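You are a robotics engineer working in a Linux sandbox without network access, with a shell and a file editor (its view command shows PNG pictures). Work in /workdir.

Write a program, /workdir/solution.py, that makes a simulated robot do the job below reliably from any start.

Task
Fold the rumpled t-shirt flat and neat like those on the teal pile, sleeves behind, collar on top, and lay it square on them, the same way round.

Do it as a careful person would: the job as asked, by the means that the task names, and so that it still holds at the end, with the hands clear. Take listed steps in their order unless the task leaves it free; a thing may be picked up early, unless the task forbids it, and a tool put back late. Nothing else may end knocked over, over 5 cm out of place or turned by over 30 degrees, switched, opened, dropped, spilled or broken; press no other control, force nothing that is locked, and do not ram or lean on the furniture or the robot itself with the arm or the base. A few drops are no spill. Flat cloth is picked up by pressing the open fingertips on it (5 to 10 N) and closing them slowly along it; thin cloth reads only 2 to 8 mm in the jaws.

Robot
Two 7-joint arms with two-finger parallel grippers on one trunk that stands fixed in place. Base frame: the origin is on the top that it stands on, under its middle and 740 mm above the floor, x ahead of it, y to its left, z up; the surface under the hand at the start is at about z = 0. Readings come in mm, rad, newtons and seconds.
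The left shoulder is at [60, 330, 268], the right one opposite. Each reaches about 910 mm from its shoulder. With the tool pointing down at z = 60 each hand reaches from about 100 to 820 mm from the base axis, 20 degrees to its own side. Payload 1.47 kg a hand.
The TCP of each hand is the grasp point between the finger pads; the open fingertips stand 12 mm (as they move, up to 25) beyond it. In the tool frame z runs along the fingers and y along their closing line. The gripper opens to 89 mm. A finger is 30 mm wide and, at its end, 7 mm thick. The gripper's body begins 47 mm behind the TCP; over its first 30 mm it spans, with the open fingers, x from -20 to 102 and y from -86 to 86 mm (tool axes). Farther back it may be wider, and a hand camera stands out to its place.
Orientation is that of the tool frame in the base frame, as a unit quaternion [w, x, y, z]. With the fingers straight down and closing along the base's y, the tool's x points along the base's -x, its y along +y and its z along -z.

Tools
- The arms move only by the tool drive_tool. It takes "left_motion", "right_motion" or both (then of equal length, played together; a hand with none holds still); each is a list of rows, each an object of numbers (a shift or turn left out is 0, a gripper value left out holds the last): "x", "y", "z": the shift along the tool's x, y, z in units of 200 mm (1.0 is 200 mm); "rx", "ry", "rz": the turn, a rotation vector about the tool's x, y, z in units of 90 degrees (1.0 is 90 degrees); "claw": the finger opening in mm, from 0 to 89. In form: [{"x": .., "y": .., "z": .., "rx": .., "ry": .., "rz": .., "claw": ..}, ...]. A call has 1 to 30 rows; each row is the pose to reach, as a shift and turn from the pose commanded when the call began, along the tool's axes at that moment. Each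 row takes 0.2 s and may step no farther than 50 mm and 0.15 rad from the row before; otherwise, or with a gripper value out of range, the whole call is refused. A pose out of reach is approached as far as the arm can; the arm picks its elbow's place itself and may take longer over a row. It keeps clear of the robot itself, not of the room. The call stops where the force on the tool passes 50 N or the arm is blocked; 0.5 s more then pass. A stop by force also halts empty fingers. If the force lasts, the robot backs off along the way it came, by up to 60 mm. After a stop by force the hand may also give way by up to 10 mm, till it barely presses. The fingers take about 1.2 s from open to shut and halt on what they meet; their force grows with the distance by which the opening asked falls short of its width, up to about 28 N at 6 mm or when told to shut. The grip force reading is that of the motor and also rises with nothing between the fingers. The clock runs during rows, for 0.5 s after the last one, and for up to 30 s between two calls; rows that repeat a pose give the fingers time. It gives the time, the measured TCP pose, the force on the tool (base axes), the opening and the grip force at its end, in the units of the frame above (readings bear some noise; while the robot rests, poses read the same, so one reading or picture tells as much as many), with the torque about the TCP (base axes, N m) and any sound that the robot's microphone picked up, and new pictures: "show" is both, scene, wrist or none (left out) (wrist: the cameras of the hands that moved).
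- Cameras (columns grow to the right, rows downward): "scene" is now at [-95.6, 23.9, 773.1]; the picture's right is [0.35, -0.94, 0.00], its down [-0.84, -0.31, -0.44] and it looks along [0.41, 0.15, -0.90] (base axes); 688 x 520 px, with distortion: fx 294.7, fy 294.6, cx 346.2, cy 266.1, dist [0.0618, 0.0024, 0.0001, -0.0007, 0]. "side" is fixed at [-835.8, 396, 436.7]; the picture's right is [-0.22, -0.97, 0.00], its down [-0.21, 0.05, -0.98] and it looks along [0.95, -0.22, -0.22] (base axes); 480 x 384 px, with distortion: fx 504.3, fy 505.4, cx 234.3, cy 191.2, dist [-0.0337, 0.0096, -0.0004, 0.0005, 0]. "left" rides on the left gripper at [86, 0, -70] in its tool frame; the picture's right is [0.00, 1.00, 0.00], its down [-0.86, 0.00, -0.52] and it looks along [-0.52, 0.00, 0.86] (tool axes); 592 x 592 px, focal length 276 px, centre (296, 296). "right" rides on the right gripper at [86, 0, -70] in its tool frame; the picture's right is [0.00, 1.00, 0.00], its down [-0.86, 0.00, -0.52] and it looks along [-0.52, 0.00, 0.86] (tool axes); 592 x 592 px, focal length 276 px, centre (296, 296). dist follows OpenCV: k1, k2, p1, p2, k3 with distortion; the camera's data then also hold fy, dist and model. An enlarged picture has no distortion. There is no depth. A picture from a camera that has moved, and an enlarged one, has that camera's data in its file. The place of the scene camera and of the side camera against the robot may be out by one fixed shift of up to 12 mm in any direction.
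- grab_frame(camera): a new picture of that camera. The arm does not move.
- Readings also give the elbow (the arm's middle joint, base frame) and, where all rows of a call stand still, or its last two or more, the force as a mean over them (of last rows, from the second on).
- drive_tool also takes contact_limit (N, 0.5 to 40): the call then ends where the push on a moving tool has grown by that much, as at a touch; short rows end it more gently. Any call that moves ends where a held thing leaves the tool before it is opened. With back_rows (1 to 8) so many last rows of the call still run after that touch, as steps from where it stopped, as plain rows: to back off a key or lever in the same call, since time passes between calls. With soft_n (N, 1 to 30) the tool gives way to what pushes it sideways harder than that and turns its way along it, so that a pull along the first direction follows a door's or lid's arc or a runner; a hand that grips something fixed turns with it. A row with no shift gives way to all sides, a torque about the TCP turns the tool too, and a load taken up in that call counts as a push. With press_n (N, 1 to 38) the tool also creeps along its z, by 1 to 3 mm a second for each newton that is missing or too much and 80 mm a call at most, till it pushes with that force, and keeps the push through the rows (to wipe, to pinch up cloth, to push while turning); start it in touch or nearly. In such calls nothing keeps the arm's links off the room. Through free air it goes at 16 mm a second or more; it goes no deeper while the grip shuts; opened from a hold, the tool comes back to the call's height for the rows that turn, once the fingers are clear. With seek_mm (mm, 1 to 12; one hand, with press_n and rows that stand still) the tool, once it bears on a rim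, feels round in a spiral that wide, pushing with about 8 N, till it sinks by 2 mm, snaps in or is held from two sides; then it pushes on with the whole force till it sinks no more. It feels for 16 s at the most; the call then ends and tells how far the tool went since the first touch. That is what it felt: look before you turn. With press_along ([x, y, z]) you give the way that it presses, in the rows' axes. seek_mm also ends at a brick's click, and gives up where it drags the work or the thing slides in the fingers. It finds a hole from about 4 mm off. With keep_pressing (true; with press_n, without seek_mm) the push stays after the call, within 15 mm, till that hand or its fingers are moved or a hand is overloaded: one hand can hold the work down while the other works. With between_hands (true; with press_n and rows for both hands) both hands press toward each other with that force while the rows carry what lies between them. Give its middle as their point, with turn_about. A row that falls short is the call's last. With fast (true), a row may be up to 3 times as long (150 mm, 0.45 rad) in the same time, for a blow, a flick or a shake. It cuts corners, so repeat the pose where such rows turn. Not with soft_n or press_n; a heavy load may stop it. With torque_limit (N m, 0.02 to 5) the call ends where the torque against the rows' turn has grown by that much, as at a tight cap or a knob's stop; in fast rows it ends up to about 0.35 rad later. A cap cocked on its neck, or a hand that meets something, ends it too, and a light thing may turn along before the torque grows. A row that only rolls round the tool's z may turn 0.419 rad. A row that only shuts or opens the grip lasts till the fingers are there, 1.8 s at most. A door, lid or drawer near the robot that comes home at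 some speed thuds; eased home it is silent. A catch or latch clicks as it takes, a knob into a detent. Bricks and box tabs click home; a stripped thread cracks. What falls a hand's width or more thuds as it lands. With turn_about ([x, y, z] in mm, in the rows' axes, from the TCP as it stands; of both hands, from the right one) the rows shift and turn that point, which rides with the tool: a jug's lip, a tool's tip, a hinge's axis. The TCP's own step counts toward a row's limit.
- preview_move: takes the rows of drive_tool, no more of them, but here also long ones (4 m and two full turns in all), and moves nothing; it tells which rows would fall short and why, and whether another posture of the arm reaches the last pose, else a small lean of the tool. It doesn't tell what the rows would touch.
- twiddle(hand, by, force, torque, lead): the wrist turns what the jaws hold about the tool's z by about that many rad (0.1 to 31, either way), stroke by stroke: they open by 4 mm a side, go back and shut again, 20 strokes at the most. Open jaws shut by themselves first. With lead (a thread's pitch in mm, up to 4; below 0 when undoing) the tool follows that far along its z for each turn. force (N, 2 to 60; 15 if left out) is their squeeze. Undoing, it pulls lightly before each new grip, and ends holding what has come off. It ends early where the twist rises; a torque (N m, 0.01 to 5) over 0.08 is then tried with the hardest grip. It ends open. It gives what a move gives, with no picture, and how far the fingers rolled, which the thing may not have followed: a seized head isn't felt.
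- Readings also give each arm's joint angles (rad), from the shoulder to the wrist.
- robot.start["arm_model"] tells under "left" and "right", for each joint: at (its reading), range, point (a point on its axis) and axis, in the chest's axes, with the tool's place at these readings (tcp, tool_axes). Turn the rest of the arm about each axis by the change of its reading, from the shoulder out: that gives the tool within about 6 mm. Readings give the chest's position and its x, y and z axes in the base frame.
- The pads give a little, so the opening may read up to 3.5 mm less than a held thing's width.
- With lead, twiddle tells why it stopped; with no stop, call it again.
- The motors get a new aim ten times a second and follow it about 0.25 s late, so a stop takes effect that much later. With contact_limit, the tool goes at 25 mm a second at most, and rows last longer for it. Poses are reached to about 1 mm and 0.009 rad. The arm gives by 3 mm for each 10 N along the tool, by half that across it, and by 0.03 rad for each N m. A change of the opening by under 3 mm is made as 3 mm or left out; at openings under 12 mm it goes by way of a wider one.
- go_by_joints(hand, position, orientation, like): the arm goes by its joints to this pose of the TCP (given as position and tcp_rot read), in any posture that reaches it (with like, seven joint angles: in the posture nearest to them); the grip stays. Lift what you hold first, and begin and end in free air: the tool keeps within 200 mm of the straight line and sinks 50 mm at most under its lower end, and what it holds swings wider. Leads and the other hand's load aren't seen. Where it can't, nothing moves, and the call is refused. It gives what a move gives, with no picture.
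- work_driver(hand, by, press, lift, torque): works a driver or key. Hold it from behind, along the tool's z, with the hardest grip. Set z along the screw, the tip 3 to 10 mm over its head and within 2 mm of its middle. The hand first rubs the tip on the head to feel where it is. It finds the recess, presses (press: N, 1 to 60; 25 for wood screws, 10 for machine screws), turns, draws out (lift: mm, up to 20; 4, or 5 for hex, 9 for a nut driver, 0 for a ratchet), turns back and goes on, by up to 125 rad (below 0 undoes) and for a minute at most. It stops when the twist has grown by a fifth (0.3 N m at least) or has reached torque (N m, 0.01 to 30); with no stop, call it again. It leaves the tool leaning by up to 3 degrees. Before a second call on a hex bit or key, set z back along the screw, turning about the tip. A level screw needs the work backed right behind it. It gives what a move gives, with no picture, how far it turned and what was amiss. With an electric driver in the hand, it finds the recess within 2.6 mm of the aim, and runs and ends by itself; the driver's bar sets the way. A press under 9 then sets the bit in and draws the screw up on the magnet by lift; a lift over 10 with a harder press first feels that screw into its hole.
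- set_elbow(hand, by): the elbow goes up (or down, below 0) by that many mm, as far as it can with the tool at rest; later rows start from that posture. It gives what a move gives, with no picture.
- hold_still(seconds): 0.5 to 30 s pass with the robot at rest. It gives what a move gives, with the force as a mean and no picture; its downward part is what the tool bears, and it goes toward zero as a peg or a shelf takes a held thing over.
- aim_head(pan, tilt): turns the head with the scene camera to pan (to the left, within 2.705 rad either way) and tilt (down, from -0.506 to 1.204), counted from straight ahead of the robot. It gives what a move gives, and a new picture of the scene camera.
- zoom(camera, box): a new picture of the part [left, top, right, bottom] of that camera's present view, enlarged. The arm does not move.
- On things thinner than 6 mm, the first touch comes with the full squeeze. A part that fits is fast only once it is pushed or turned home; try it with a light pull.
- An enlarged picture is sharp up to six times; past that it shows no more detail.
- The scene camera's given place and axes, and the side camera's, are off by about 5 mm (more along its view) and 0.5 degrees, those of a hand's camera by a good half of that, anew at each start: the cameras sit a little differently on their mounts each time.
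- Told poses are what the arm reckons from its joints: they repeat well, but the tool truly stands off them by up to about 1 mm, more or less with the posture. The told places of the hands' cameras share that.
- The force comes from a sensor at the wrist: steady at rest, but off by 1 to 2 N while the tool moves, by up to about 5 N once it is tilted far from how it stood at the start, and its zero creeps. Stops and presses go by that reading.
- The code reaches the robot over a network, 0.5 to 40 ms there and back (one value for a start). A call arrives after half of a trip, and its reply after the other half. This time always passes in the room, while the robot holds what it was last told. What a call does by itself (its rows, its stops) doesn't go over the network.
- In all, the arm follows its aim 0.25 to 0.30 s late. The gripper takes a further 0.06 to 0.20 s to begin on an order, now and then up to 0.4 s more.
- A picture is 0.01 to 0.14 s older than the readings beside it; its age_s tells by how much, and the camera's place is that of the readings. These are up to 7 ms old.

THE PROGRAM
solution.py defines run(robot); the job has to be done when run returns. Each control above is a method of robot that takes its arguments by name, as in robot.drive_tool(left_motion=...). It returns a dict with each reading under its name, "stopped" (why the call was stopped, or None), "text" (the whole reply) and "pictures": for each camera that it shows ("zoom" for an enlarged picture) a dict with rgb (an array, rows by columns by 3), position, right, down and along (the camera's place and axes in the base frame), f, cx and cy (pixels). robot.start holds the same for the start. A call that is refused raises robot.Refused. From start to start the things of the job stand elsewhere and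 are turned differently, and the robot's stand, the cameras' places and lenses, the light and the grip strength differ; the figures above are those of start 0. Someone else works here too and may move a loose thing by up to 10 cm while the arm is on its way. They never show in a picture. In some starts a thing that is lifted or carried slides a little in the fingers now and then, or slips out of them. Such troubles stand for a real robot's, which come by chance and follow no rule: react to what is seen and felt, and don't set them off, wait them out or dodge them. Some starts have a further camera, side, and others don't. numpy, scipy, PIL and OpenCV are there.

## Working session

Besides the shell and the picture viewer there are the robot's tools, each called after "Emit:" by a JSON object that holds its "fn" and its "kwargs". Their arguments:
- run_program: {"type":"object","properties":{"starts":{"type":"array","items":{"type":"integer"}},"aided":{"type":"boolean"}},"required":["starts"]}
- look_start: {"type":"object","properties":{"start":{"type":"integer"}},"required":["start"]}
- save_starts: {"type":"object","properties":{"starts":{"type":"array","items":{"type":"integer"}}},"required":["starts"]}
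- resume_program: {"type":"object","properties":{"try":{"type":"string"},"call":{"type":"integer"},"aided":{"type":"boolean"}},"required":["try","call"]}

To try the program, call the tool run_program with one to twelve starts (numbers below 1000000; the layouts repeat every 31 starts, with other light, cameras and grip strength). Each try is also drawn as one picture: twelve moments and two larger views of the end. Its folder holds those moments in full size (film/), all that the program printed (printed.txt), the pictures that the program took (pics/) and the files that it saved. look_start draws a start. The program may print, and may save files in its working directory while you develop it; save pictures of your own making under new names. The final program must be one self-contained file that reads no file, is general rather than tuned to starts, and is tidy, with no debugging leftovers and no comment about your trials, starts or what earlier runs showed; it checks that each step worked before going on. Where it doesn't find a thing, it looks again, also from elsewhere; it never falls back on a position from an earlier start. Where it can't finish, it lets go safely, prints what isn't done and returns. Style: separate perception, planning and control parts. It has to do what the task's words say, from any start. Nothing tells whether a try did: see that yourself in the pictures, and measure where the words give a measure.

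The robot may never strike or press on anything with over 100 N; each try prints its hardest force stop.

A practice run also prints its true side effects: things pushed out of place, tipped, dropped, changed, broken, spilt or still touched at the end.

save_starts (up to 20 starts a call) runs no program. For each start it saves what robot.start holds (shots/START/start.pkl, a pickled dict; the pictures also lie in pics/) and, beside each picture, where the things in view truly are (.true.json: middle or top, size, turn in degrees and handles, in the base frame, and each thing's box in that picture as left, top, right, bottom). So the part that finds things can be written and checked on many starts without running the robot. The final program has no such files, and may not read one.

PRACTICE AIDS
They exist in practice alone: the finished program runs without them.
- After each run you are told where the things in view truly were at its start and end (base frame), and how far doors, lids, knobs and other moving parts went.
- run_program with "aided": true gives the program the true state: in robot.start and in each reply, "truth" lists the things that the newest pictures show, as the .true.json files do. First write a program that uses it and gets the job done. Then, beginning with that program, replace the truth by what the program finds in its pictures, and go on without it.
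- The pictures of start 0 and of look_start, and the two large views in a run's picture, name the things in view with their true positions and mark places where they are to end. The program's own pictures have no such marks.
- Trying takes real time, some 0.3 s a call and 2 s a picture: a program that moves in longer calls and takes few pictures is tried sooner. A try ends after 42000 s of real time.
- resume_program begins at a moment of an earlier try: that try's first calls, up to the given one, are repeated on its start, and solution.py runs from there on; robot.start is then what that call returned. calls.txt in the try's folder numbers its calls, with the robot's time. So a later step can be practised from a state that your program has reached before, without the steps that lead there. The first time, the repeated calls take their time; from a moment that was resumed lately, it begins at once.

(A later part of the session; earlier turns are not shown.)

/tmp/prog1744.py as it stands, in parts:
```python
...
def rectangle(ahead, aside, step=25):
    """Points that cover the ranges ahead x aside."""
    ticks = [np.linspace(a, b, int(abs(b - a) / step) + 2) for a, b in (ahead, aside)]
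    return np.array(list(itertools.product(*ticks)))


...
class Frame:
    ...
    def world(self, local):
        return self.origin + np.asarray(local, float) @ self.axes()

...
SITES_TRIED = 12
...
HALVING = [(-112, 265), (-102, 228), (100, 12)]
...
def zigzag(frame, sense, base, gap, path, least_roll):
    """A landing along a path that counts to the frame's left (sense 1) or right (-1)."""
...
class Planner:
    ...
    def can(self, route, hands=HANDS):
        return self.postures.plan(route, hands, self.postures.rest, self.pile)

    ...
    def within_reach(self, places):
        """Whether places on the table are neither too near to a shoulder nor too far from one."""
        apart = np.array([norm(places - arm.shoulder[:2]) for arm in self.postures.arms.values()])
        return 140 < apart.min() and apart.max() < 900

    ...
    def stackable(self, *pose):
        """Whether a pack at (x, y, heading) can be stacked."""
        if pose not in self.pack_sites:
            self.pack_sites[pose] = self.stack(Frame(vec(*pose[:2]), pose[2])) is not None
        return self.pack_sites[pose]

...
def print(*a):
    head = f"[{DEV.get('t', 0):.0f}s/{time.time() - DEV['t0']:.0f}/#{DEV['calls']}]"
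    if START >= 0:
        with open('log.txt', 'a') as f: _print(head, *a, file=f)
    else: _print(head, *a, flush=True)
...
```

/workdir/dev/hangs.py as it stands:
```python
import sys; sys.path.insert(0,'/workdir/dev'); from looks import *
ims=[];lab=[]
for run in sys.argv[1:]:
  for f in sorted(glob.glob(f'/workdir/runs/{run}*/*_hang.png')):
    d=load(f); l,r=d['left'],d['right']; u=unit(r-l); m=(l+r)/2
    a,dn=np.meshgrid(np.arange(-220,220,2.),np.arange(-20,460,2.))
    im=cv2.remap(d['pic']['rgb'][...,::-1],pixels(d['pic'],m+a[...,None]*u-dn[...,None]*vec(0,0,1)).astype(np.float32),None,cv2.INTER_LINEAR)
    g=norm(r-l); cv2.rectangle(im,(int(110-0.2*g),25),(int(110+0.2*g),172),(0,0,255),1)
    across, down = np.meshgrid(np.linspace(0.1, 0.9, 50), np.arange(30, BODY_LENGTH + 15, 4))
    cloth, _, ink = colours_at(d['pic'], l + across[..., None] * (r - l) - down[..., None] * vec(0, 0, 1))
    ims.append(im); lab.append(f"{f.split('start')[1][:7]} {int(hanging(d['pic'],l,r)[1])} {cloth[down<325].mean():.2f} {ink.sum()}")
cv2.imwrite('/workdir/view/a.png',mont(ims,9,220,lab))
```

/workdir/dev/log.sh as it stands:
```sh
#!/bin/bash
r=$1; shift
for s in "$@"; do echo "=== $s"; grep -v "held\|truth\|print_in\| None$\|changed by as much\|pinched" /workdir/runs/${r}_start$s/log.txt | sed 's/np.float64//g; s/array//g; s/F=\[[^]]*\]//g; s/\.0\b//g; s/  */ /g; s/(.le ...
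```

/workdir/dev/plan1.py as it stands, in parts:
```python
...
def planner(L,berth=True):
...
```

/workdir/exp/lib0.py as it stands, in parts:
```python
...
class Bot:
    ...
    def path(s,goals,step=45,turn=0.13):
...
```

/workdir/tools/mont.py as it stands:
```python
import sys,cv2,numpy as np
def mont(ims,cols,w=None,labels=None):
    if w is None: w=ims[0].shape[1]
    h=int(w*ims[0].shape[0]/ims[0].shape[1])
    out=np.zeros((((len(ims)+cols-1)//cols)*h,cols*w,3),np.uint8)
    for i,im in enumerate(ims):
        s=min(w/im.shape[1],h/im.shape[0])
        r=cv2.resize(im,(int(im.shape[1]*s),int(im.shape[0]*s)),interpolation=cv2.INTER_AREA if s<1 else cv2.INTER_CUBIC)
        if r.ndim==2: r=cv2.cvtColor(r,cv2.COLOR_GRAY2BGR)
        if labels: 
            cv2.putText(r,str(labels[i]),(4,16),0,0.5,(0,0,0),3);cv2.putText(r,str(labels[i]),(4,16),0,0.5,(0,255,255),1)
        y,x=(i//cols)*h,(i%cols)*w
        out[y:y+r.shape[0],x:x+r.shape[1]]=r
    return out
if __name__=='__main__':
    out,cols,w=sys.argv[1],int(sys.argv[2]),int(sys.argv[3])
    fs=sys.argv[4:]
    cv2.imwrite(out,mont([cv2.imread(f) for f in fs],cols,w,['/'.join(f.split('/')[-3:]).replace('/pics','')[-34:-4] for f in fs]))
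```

View /workdir/view/b.png

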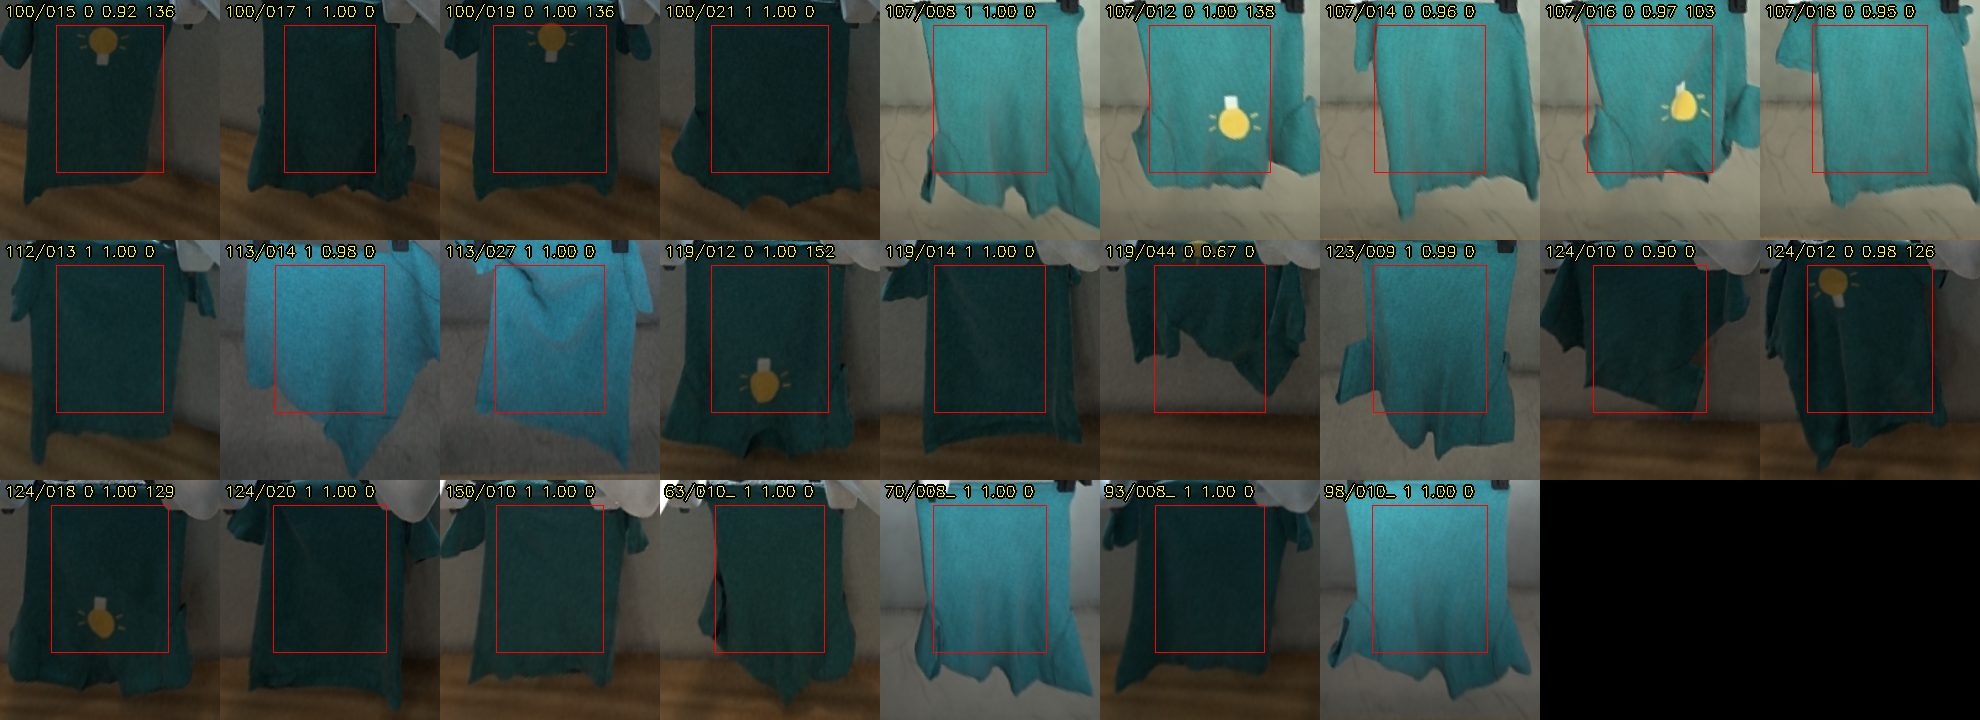

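View /workdir/view/a.png

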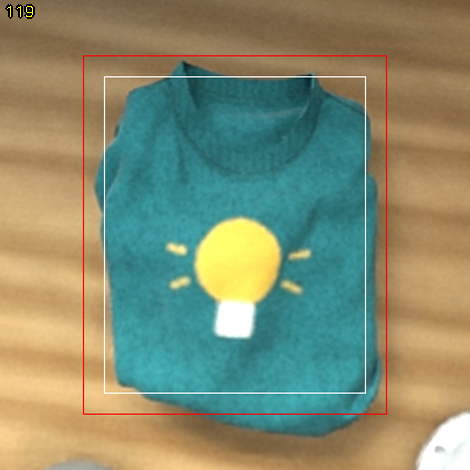

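```bash
cd /workdir; grep "pinched\|held" runs/018_start119/log.txt | sed -n '/480s\|49[0-9]s\|5[0-9][0-9]s/p' | cut -c1-220; python - <<'EOF'
import sys,glob,cv2; sys.path.insert(0,'/workdir/tools')
from mont import mont
fs=[f for f in sorted(glob.glob('/workdir/runs/018_start119/0[123]*.png')) if 18<=int(f.split('/')[-1][:3])<=38 and 'look' not in f or f.endswith('018_look.png')]
ims=[cv2.imread(f) for f in fs]; ims=[cv2.convertScaleAbs(cv2.resize(i,(400,340)),alpha=1.5) for i in ims]
cv2.imwrite('/workdir/view/a.png',mont(ims,5,400,[f.split('/')[-1] for f in fs]))
EOF
```

```text
[504s/10414/#212]    pinched l: [299. 165.   9.] z=[ 0.41 -0.01 -0.91] o=4.3 F=[-0.1, -0.8, 7.8] r: [431. 169.   8.] z=[-0.4   0.01 -0.92] o=5.9 F=[-0.3, 1.3, 7.2]
[516s/11239/#216]    held l: [303. 163.   9.] z=[ 0.41 -0.01 -0.91] o=6.5 F=[0.3, -0.2, 11.3] r: [431. 169.   8.] z=[-0.4   0.01 -0.92] o=5.9 F=[-0.6, 0.4, 7.9]
[517s/11356/#219]    pinched l: [303. 164.   9.] z=[ 0.41 -0.   -0.91] o=6.5 F=[0.7, -1.1, 10.0] r: [431. 169.   8.] z=[-0.4   0.01 -0.92] o=5.9 F=[-0.7, 0.6, 8.0]
[551s/12967/#251]    held l: [285. -21. 423.] z=[-0.42  0.2  -0.88] o=4.9 F=[-0.6, -0.5, -3.4] r: [146. -34. 423.] z=[ 0.25 -0.47 -0.85] o=4.9 F=[0.8, -0.2, -0.5]
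[551s/12973/#253]    held l: [285. -21. 423.] z=[-0.42  0.2  -0.88] o=4.9 F=[-0.6, -0.5, -3.4] r: [146. -34. 423.] z=[ 0.25 -0.47 -0.85] o=4.9 F=[0.8, -0.2, -0.5]
[553s/13003/#256]    held l: [287. -41. 371.] z=[-0.43  0.2  -0.88] o=4.9 F=[-0.6, -0.5, -3.0] r: [147. -53. 371.] z=[ 0.25 -0.47 -0.85] o=4.9 F=[1.4, -0.4, -0.4]
[556s/13088/#259]    held l: [ 303. -209.  202.] z=[-0.41 -0.04 -0.91] o=4.3 F=[0.8, -0.8, -2.2] r: [ 163. -222.  202.] z=[ 0.07 -0.71 -0.7 ] o=4.3 F=[1.1, -0.8, -1.1]
[558s/13195/#262]    held l: [ 294. -121.  135.] z=[-0.41 -0.04 -0.91] o=4.3 F=[0.7, -0.9, -2.1] r: [ 156. -133.  134.] z=[ 0.06 -0.7  -0.71] o=4.3 F=[1.2, -1.2, -0.9]
[560s/13272/#265]    held l: [286. -31.  57.] z=[-0.38 -0.27 -0.88] o=4.3 F=[1.6, -1.5, 0.6] r: [146. -43.  56.] z=[ 0.06 -0.7  -0.71] o=4.3 F=[1.8, -1.0, -0.7]
```

View /workdir/view/a.png

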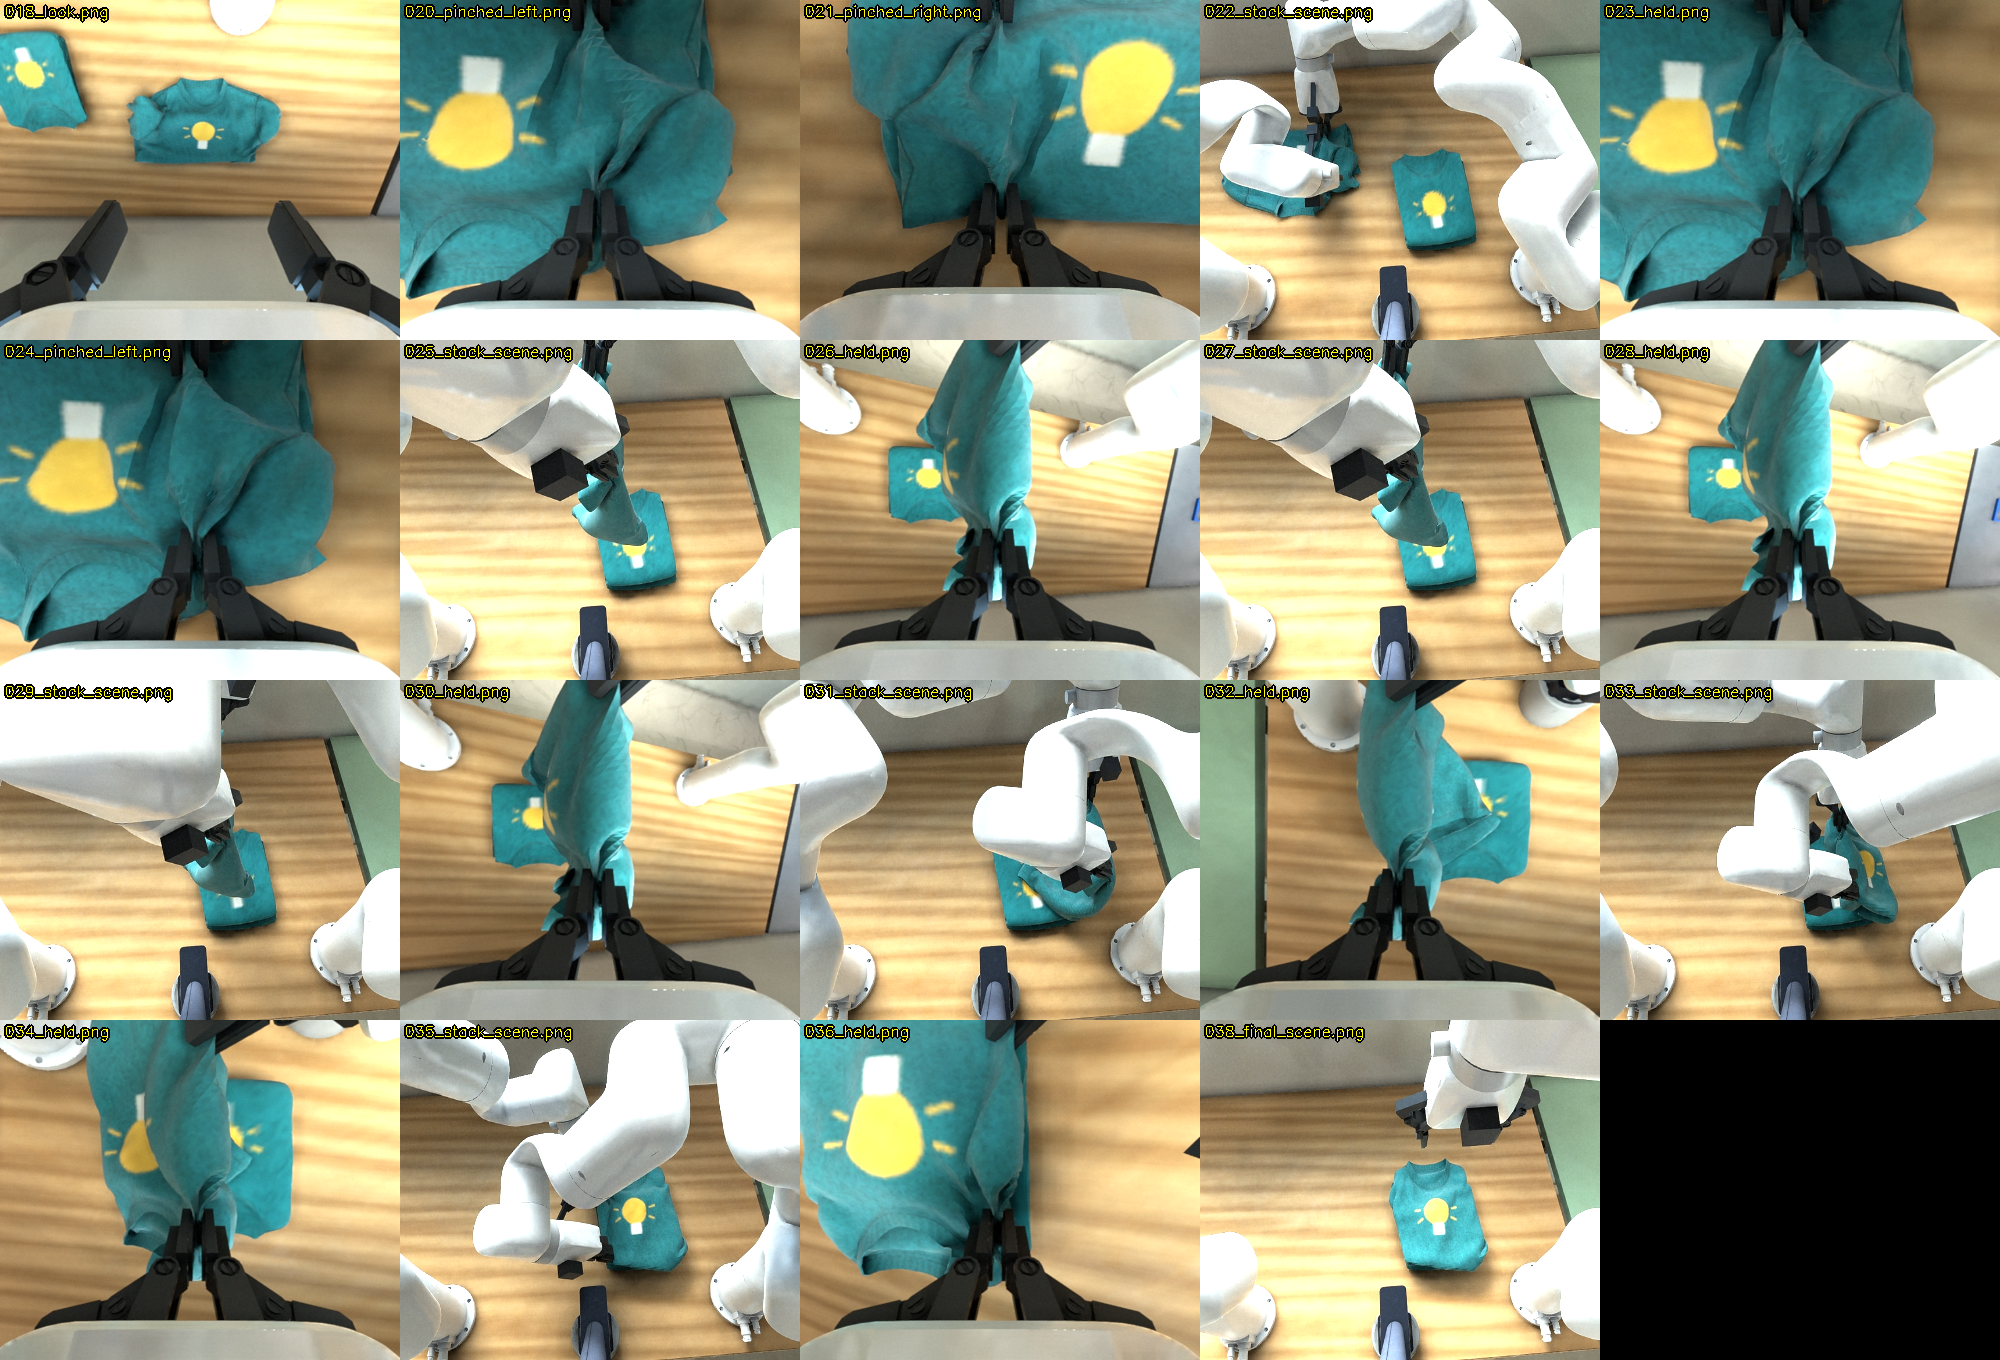

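```bash
cd /workdir; python dev/hangs.py 016 017; cat > /tmp/l14.py <<'EOF'
import sys; sys.path.insert(0,'/workdir/dev'); from plan1 import *
L=int(sys.argv[1]); P=planner(L); collar=-1
for reach in (105,80,60):
    body=rectangle((-125,125),sorted((-105*collar,reach*collar)))
    whole = np.r_[rectangle((-160, 160), (-112, 112)), rectangle((-200, 200), (-50, 50))]
    sites=[s for s in P.sites(body,whole,range(0,181,15),330,25) if P.within_reach(s.world(body))]
    sites = [site for k, site in enumerate(sites) if sum(site.heading == other.heading for other in sites[:k]) < SITES_TRIED]
    t=time.time(); print(reach,len(sites),flush=True)
    for s in sites:
        h=s.heading+90*collar
        if P.stackable(*s.origin,h): print('  ',s.origin.round(),s.heading,[int(P.stackable(*s.origin,h+k)) for k in (5,-5)],bool(P.can(zigzag(s,-collar,0,245,HALVING,0))),f'{time.time()-t:.0f}',flush=True)
EOF
(timeout 500 python /tmp/l14.py 20 > /tmp/a.txt 2>&1 &); timeout 500 python /tmp/l14.py 14; sleep 45; cat /tmp/a.txt
```

```text
105 5
80 15
   [ 330. -285.] 75 [1, 1] False 18
   [ 330. -324.] 75 [0, 1] True 30
   [ 368. -285.] 90 [0, 1] True 66
60 28
   [ 330. -285.] 75 [1, 1] False 0
   [ 330. -324.] 75 [0, 1] True 1
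   [ 349. -304.] 75 [1, 1] False 21
   [ 387. -285.] 90 [1, 1] True 43
   [ 368. -265.] 90 [0, 1] True 71
   [ 349. -343.] 75 [0, 1] True 79
   [ 311. -206.] 15 [1, 1] True 105
   [ 330. -383.] 60 [1, 1] False 119
   [ 311. -206.] 0 [1, 1] True 130
20 pushes [({'left': 0}, True, True), ({'left': 0}, True, True), ({'left': 0}, True, True), ({'left': 0}, True, True)] [('right', 1)]
105 25
80 42
60 60
   [ 254. -108.] 30 [0, 1] True 58
   [ 254. -128.] 15 [1, 1] False 71
```

View /workdir/view/a.png

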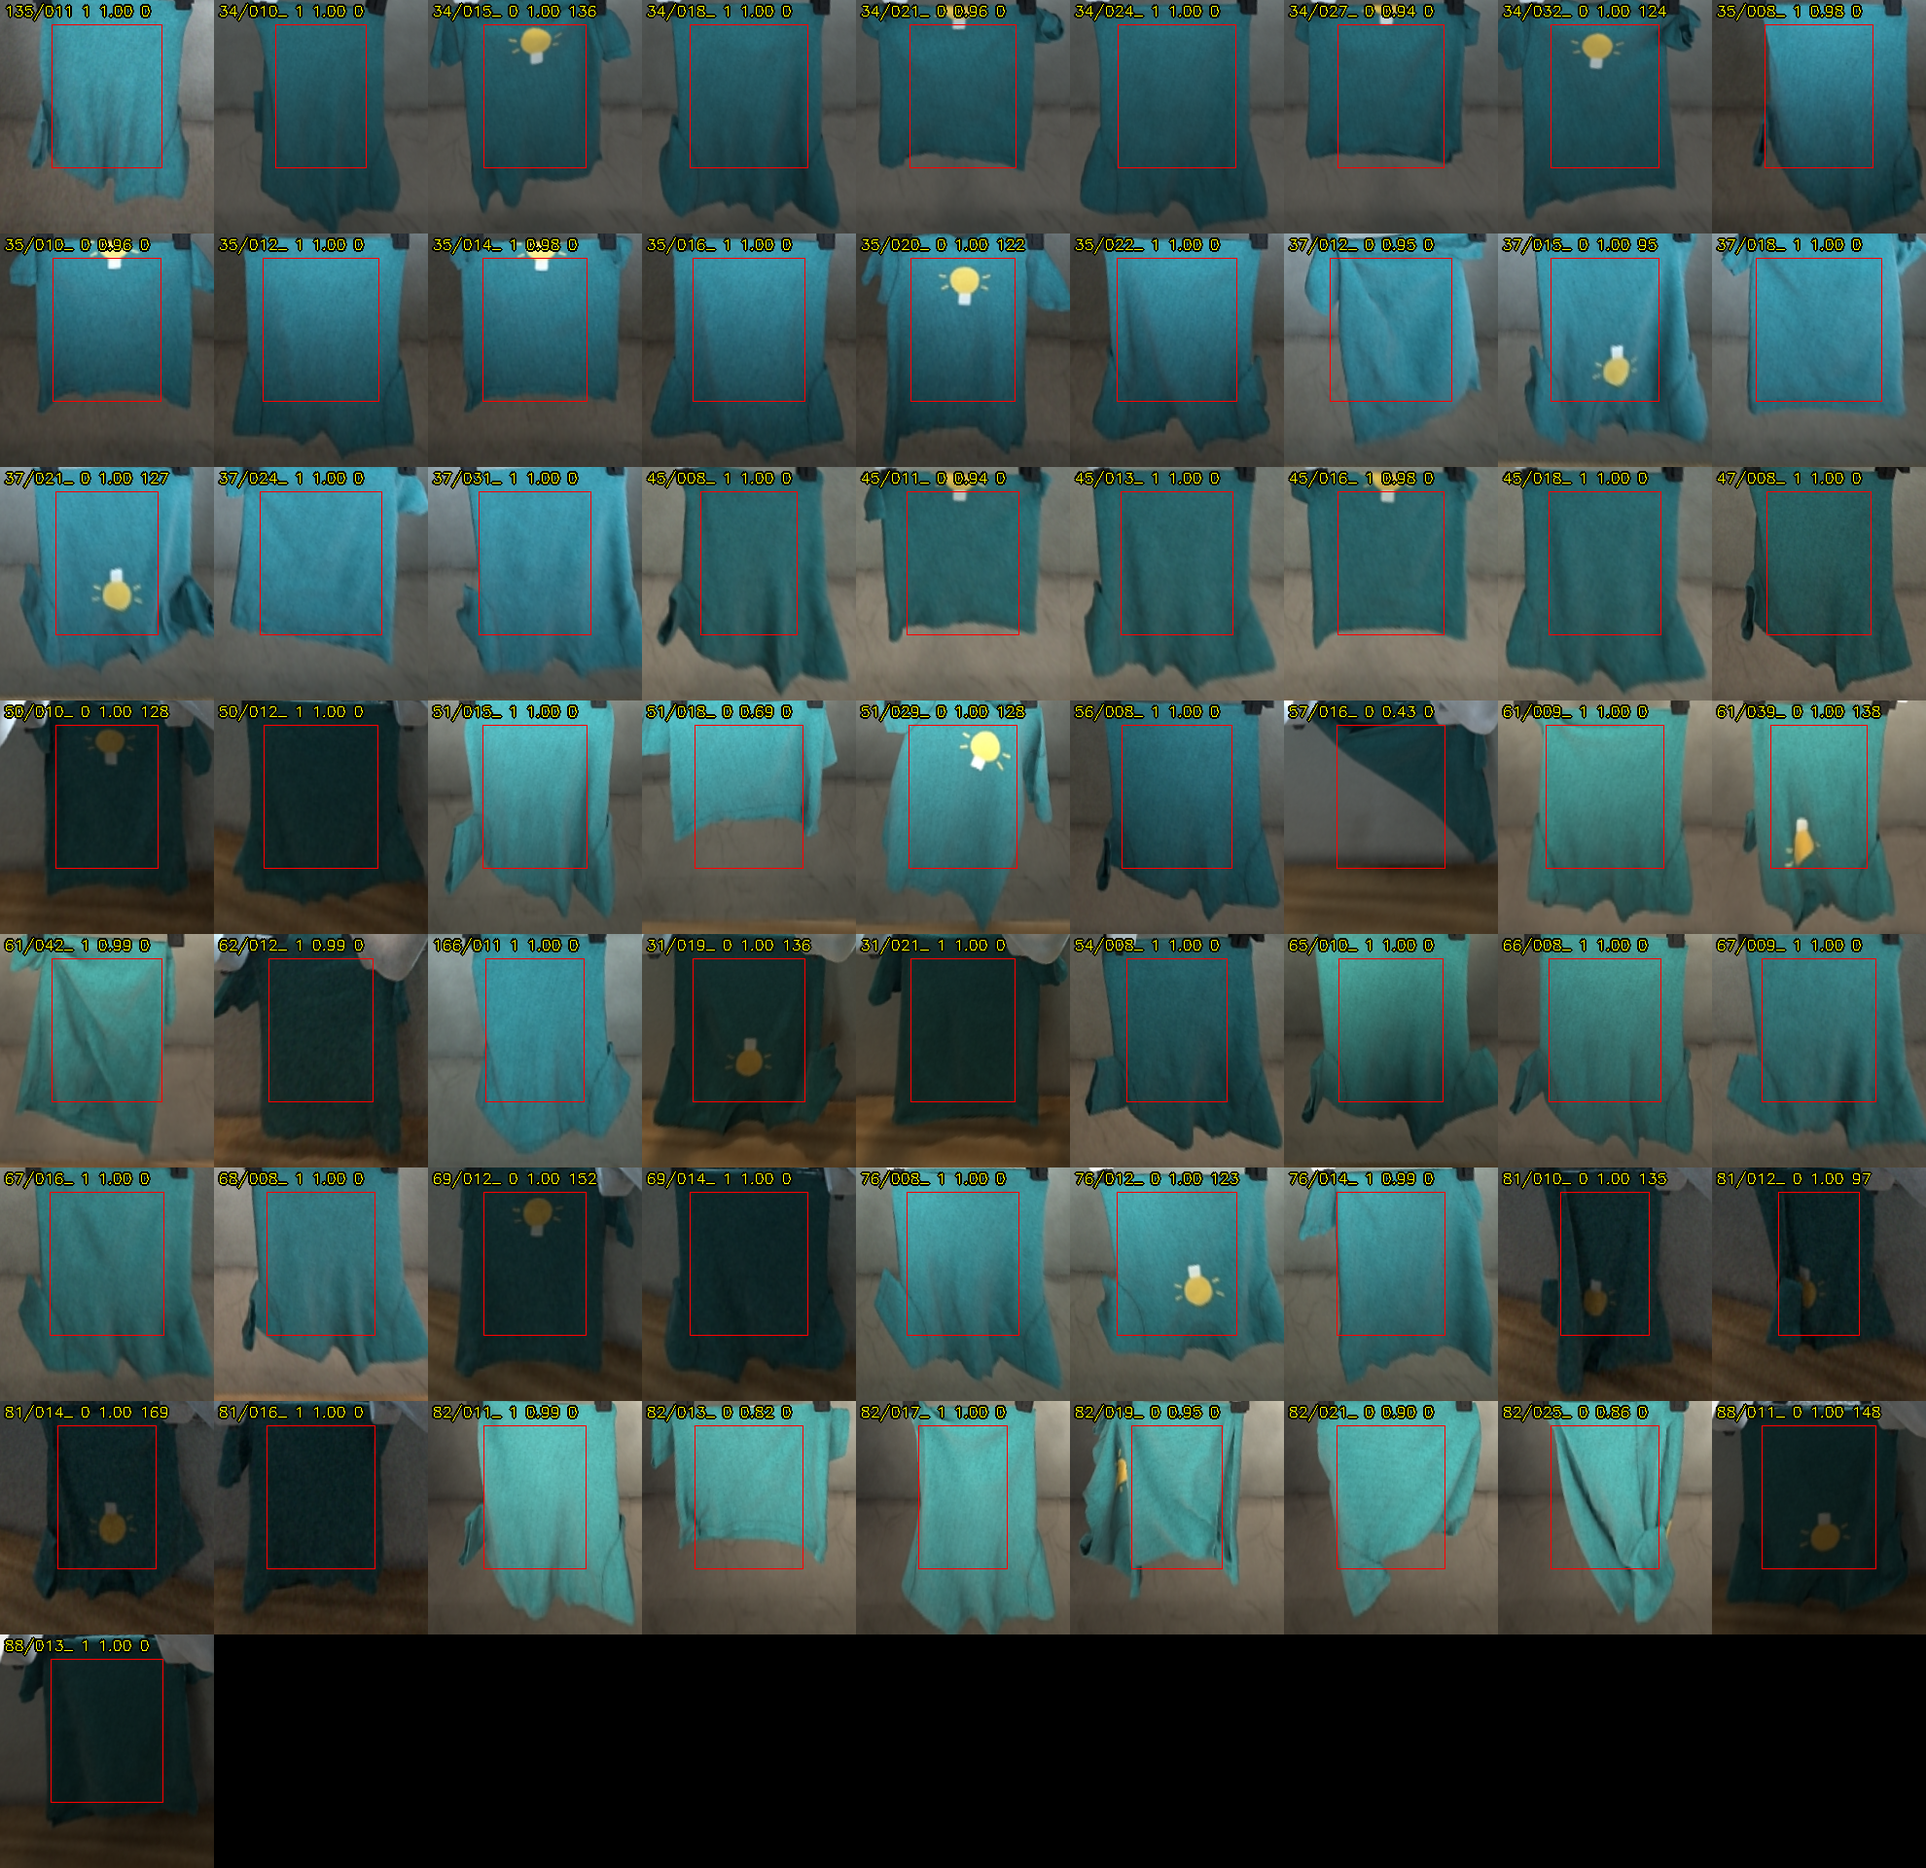

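```bash
cd /workdir; dev/log.sh 018 112 100 124 70 | grep -v "fitted\|hanging\|pile ((" | cut -c1-150; python dev/states.py 018 112 100 124 70 150
```

```text
=== 112
[40s#14] pic5 area 360 seen 1.00 len 273
[40s#14] ERRAND draw out 0 ('left',) pinch [208. 128. 0.] 98 0 landing [311. 456. 550.] [311. -39. 25.] 270 
[97s#48] pic6 area 515 seen 0.98 len 421
[97s#48] ERRAND spread 0  pinch [312. 156. 0.] 91 385 landing [539. 167. 320.] [254. 167. 25.] 90 
[138s#59] A step went wrong: a hand has no cloth
[154s#67] pic7 area 258 seen 1.00 len 205
[154s#67] ERRAND draw out 0 ('left',) pinch [261. 284. 0.] 92 0 landing [311. -84. 550.] [311. 411. 25.] 90 
[208s#92] pic9 area 259 seen 1.00 len 200
[208s#92] ERRAND draw out 0 ('left',) pinch [260. 282. 0.] -119 0 landing [311. 456. 550.] [311. -39. 25.] -90 
[253s#113] pic10 area 400 seen 1.00 len 322
[253s#113] ERRAND draw out 0 ('left',) pinch [306. 237. 0.] 102 0 landing [311. -84. 550.] [311. 411. 25.] 90 
[292s#129] pic11 area 634 seen 1.00 len 485
[292s#129] ERRAND spread 0  pinch [264. 200. 0.] 78 450 landing [539. 167. 320.] [254. 167. 25.] 90 
[336s#151] pic12 area 1037 seen 1.00 len 506
[336s#151] shoulders [[494, 152], [345, -49]]
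[336s#151] ERRAND lay 1  pinch [419. 52. 0.] 53 250 landing [547. 168. 417.] [178. 69. 25.] 105 
[386s#171] pic14 area 1389 seen 0.99 len 498
[386s#171] body ([377, 141], 201)
[386s#171] fold_line ([293, 107], 201)
[386s#171] ERRAND halve 1  pinch [293. 107. 0.] 111 245 landing [274. -28. 265.] [380. 155. 12.] 150 
[466s#207] pic17 area 789 seen 1.00 len 443
[466s#207] pack ([334, 85], 240)
[466s#207] PACK ([334, 85], 240) length 219 print 74 ('neck', [90, -10], 'own', [[59, 150], [103, -129], [-24, -192], [-2, 198]])
[476s#213] ERRAND stack 0  pinch [425. 62. 0.] 60 140 landing [ 244. -169. 422.] [ 246. -179. 56.] 187 
[590s#285] STACKED [] 
[590s#285] seen extent [-114. -100.] [107. 93.] prints [([-31., 2.])]
[590s#285] local corners [[100, -76], [94, 79], [-109, 78], [-101, -79]] neck [ 95. -14.] own [[83, 11], [80, -17], [-18, 23], [16, -42]]
[591s#289] The shirt lies folded on the pile.
=== 100
[49s#18] pic6 area 357 seen 1.00 len 269
[49s#18] ERRAND draw out 0 ('left',) pinch [189. 248. 0.] 107 0 landing [314. 322. 550.] [ 483. -143. 25.] -70 
[97s#41] pic7 area 491 seen 1.00 len 398
[97s#41] ERRAND spread 0  pinch [406. 24. 0.] 115 362 landing [539. 206. 320.] [254. 206. 25.] 90 
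[153s#60] pic8 area 774 seen 1.00 len 475
[153s#60] hem [[415, 307], [220, 431]]
[153s#60] an option has no plan
[153s#60] ERRAND draw out 0 ('left',) pinch [408. 307. 0.] 36 0 landing [ 498. -185. 550.] [329. 280. 25.] 110 
[191s#75] pic9 area 433 seen 1.00 len 459
[191s#75] an option has no plan
[191s#75] ERRAND draw out 0 ('left',) pinch [ 389. -127. 0.] 9 0 landing [314. 322. 550.] [ 483. -143. 25.] 20 
[227s#90] pic10 area 568 seen 1.00 len 448
[227s#90] ERRAND spread 0  pinch [408. 42. 0.] 113 413 landing [539. 206. 320.] [254. 206. 25.] 90 
[277s#112] pic11 area 813 seen 0.97 len 488
[277s#112] hem [[446, 303], [242, 440]]
[277s#112] an option has no plan
[277s#112] ERRAND draw out 0 ('left',) pinch [439. 302. 0.] 39 0 landing [ 498. -185. 550.] [329. 280. 25.] 110 
[315s#127] pic12 area 556 seen 1.00 len 464
[315s#127] ERRAND spread 0  pinch [383. 88. 0.] 106 429 landing [539. 206. 320.] [254. 206. 25.] 90 
[374s#155] pic14 area 770 seen 1.00 len 494
[374s#155] shoulders [[415, 126], [236, -48]]
[374s#155] hem [[434, 256], [242, 413]]
[374s#155] ERRAND lay 1  pinch [326. 39. 0.] 44 249 landing [547. 168. 417.] [178. 69. 25.] 105 
[422s#178] pic16 area 1006 seen 1.00 len 463
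[422s#178] hem [[473, 80], [422, 284]]
[422s#178] ERRAND lay -1  pinch [447. 182. 0.] 104 210 landing [542. 171. 432.] [159. 69. 25.] 105 
[463s#199] pic18 area 1082 seen 1.00 len 435
[463s#199] shoulders [[401, 262], [486, 31]]
[463s#199] hem [[188, -45], [120, 185]]
[463s#199] ERRAND lay 1  pinch [443. 147. 0.] 110 245 landing [547. 168. 417.] [178. 69. 25.] 105 
[501s#217] pic20 area 1161 seen 1.00 len 478
[501s#217] body ([369, 124], 192)
[501s#217] end_places [[506, 14], [435, 277]]
[501s#217] ERRAND lay -1  pinch [471. 146. 0.] 105 272 landing [542. 171. 432.] [159. 69. 25.] 105 
[545s#237] pic22 area 1293 seen 0.99 len 491
[545s#237] body ([228, 87], 13)
[545s#237] fold_line ([292, 104], 13)
[545s#237] ERRAND halve -1  pinch [292. 104. 0.] 103 245 landing [442. 128. 265.] [230. 128. 12.] 90 
[595s#257] pic25 area 741 seen 0.99 len 403
[595s#257] pack ([340, 149], -2)
[595s#257] PACK ([340, 149], -2) length 229 print 98 ('neck', [103, 8], 'own', [[43, 123], [57, -148], [13, -205], [-29, 166]])
[602s#260] ERRAND stack 0  pinch [317. 240. 0.] -2 140 landing [ 227. -169. 422.] [ 230. -178. 56.] 19 
[717s#334] STACKED [] 
[717s#334] seen extent [-119. -88.] [114. 89.] prints [([-11., -10.])]
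[717s#334] local corners [[107, -75], [86, 90], [-106, 81], [-110, -81]] neck [98. -6.] own [[69, 37], [36, 35], [20, 28], [22, -39]]
[717s#337] The shirt lies folded on the pile.
=== 124
[61s#26] pic6 area 354 seen 0.98 len 265
[61s#26] ERRAND draw out 0 ('right',) pinch [177. 277. 0.] 113 0 landing [482. 241. 550.] [ 482. -254. 25.] 270 
[123s#39] pic7 area 506 seen 1.00 len 413
[123s#39] ERRAND spread 0  pinch [478. -61. 0.] 93 378 landing [539. 363. 320.] [254. 363. 25.] 90 
[179s#61] pic8 area 821 seen 0.98 len 467
[179s#61] ERRAND draw out 0 ('left',) pinch [454. 431. 0.] 17 0 landing [482. 280. 550.] [ 482. -215. 25.] -90 
[215s#75] pic9 area 733 seen 1.00 len 506
[215s#75] shoulders [[521, 142], [533, -105]]
[215s#75] ERRAND lay 1  pinch [527. 19. 0.] 93 247 landing [579. 304. 417.] [197. 304. 25.] 90 
[272s#101] pic11 area 1013 seen 1.00 len 456
[272s#101] body ([315, 315], 198)
[272s#101] end_places [[500, 233], [363, 475]]
[272s#101] ERRAND lay -1  pinch [432. 354. 0.] 119 277 landing [575. 285. 432.] [178. 285. 25.] 90 
[324s#122] pic13 area 1126 seen 1.00 len 446
[324s#122] ERRAND draw out 0 ('left',) pinch [519. 367. 0.] 30 0 landing [482. 280. 550.] [ 482. -215. 25.] -90 
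[362s#139] pic14 area 532 seen 1.00 len 478
[362s#139] ERRAND spread 0  pinch [450. 9. 0.] 98 444 landing [539. 363. 320.] [254. 363. 25.] 90 
[412s#160] pic15 area 922 seen 0.98 len 499
[412s#160] shoulders [[327, 562], [465, 354]]
[412s#160] an option has no plan
[412s#160] ERRAND draw out 0 ('left',) pinch [470. 228. 0.] -46 0 landing [482. 280. 550.] [ 482. -215. 25.] -90 
[442s#173] pic16 area 597 seen 1.00 len 464
[442s#173] ERRAND spread 0  pinch [506. 1. 0.] 86 428 landing [539. 363. 320.] [254. 363. 25.] 90 
[492s#195] pic17 area 783 seen 1.00 len 500
[492s#195] hem [[453, 272], [415, 537]]
[492s#195] ERRAND lay -1  pinch [434. 405. 0.] 98 268 landing [575. 285. 432.] [178. 285. 25.] 90 
[544s#218] pic19 area 1248 seen 1.00 len 475
[544s#218] body ([270, 303], 4)
[544s#218] end_places [[465, 441], [495, 193]]
[544s#218] ERRAND lay 1  pinch [480. 317. 0.] 97 250 landing [579. 304. 417.] [197. 304. 25.] 90 
[597s#238] pic21 area 1258 seen 1.00 len 468
[597s#238] body ([414, 305], 184)
[597s#238] fold_line ([354, 305], 184)
[597s#238] ERRAND halve 1  pinch [354. 305. 0.] 94 245 landing [218. 304. 265.] [430. 304. 12.] 90 
[651s#261] pic24 area 777 seen 1.00 len 402
[651s#261] pack ([335, 305], 179)
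[651s#261] PACK ([335, 305], 179) length 244 print 103 ('neck', [118, 10], 'own', [[15, 160], [27, -123], [-10, -206], [40, 175]])
[662s#267] ERRAND halve 1  pinch [439. 303. 0.] 89 245 landing [218. 304. 265.] [430. 304. 12.] 90 
[731s#290] pic28 area 787 seen 1.00 len 409
[731s#290] pack ([336, 301], 182)
[731s#290] PACK ([336, 301], 182) length 242 print 105 ('neck', [113, 5], 'own', [[58, 158], [33, -126], [-10, -188], [44, 184]])
[741s#296] ERRAND stack 0  pinch [365. 212. 0.] 2 140 landing [206. 29. 422.] [207. 19. 56.] 186 
[861s#377] Not done: the shirt does not lie folded on the pile.
=== 70
[45s#18] pic5 area 354 seen 1.00 len 270
[45s#18] ERRAND draw out 0 ('right',) pinch [ 388. -392. 0.] -62 0 landing [441. 8. 550.] [ 272. -457. 25.] -110 
[83s#32] pic6 area 501 seen 0.96 len 437
[83s#32] ERRAND spread 0  pinch [ 320. -276. 0.] 77 402 landing [ 501. -343. 320.] [ 216. -343. 25.] 90 
[147s#59] pic7 area 823 seen 0.99 len 469
[147s#59] hem [[417, -246], [200, -113]]
[147s#59] ERRAND lay -1  pinch [ 309. -179. 0.] 149 255 landing [ 535. -285. 432.] [ 178. -285. 25.] 90 
[200s#82] pic9 area 1147 seen 0.78 len 474
[200s#82] body ([264, -280], -3)
[200s#82] fold_line ([330, -280], -3)
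[200s#82] ERRAND halve -1  pinch [ 330. -280. 0.] 87 245 landing [ 499. -265. 265.] [ 287. -265. 12.] 90 
[276s#107] pic12 area 751 seen 1.00 len 422
[276s#107] pack ([383, -263], -2)
[276s#107] PACK ([383, -263], -2) length 234 print 90 ('neck', [93, 2], 'own', [[65, 135], [29, -135], [-2, -218], [-23, 176]])
[287s#113] ERRAND halve -1  pinch [ 279. -260. 0.] 88 245 landing [ 499. -265. 265.] [ 287. -265. 12.] 90 
[356s#136] pic16 area 749 seen 1.00 len 419
[356s#136] pack ([372, -268], 0)
[356s#136] PACK ([372, -268], 0) length 221 print 85 ('neck', [87, 3], 'own', [[104, 135], [32, -137], [8, -197], [-19, 184]])
[367s#142] ERRAND stack 0  pinch [ 345. -178. 0.] 180 140 landing [216. -7. 422.] [220. 3. 56.] -24 
[500s#237] STACKED [] 
[500s#237] seen extent [-118. -100.] [115. 99.] prints [([-24., 7.])]
[500s#237] local corners [[105, 89], [-102, 79], [-98, -59], [92, -103]] neck [98. 5.] own [[110, 74], [68, -3], [32, 21], [6, -40]]
[500s#240] The shirt lies folded on the pile.
```

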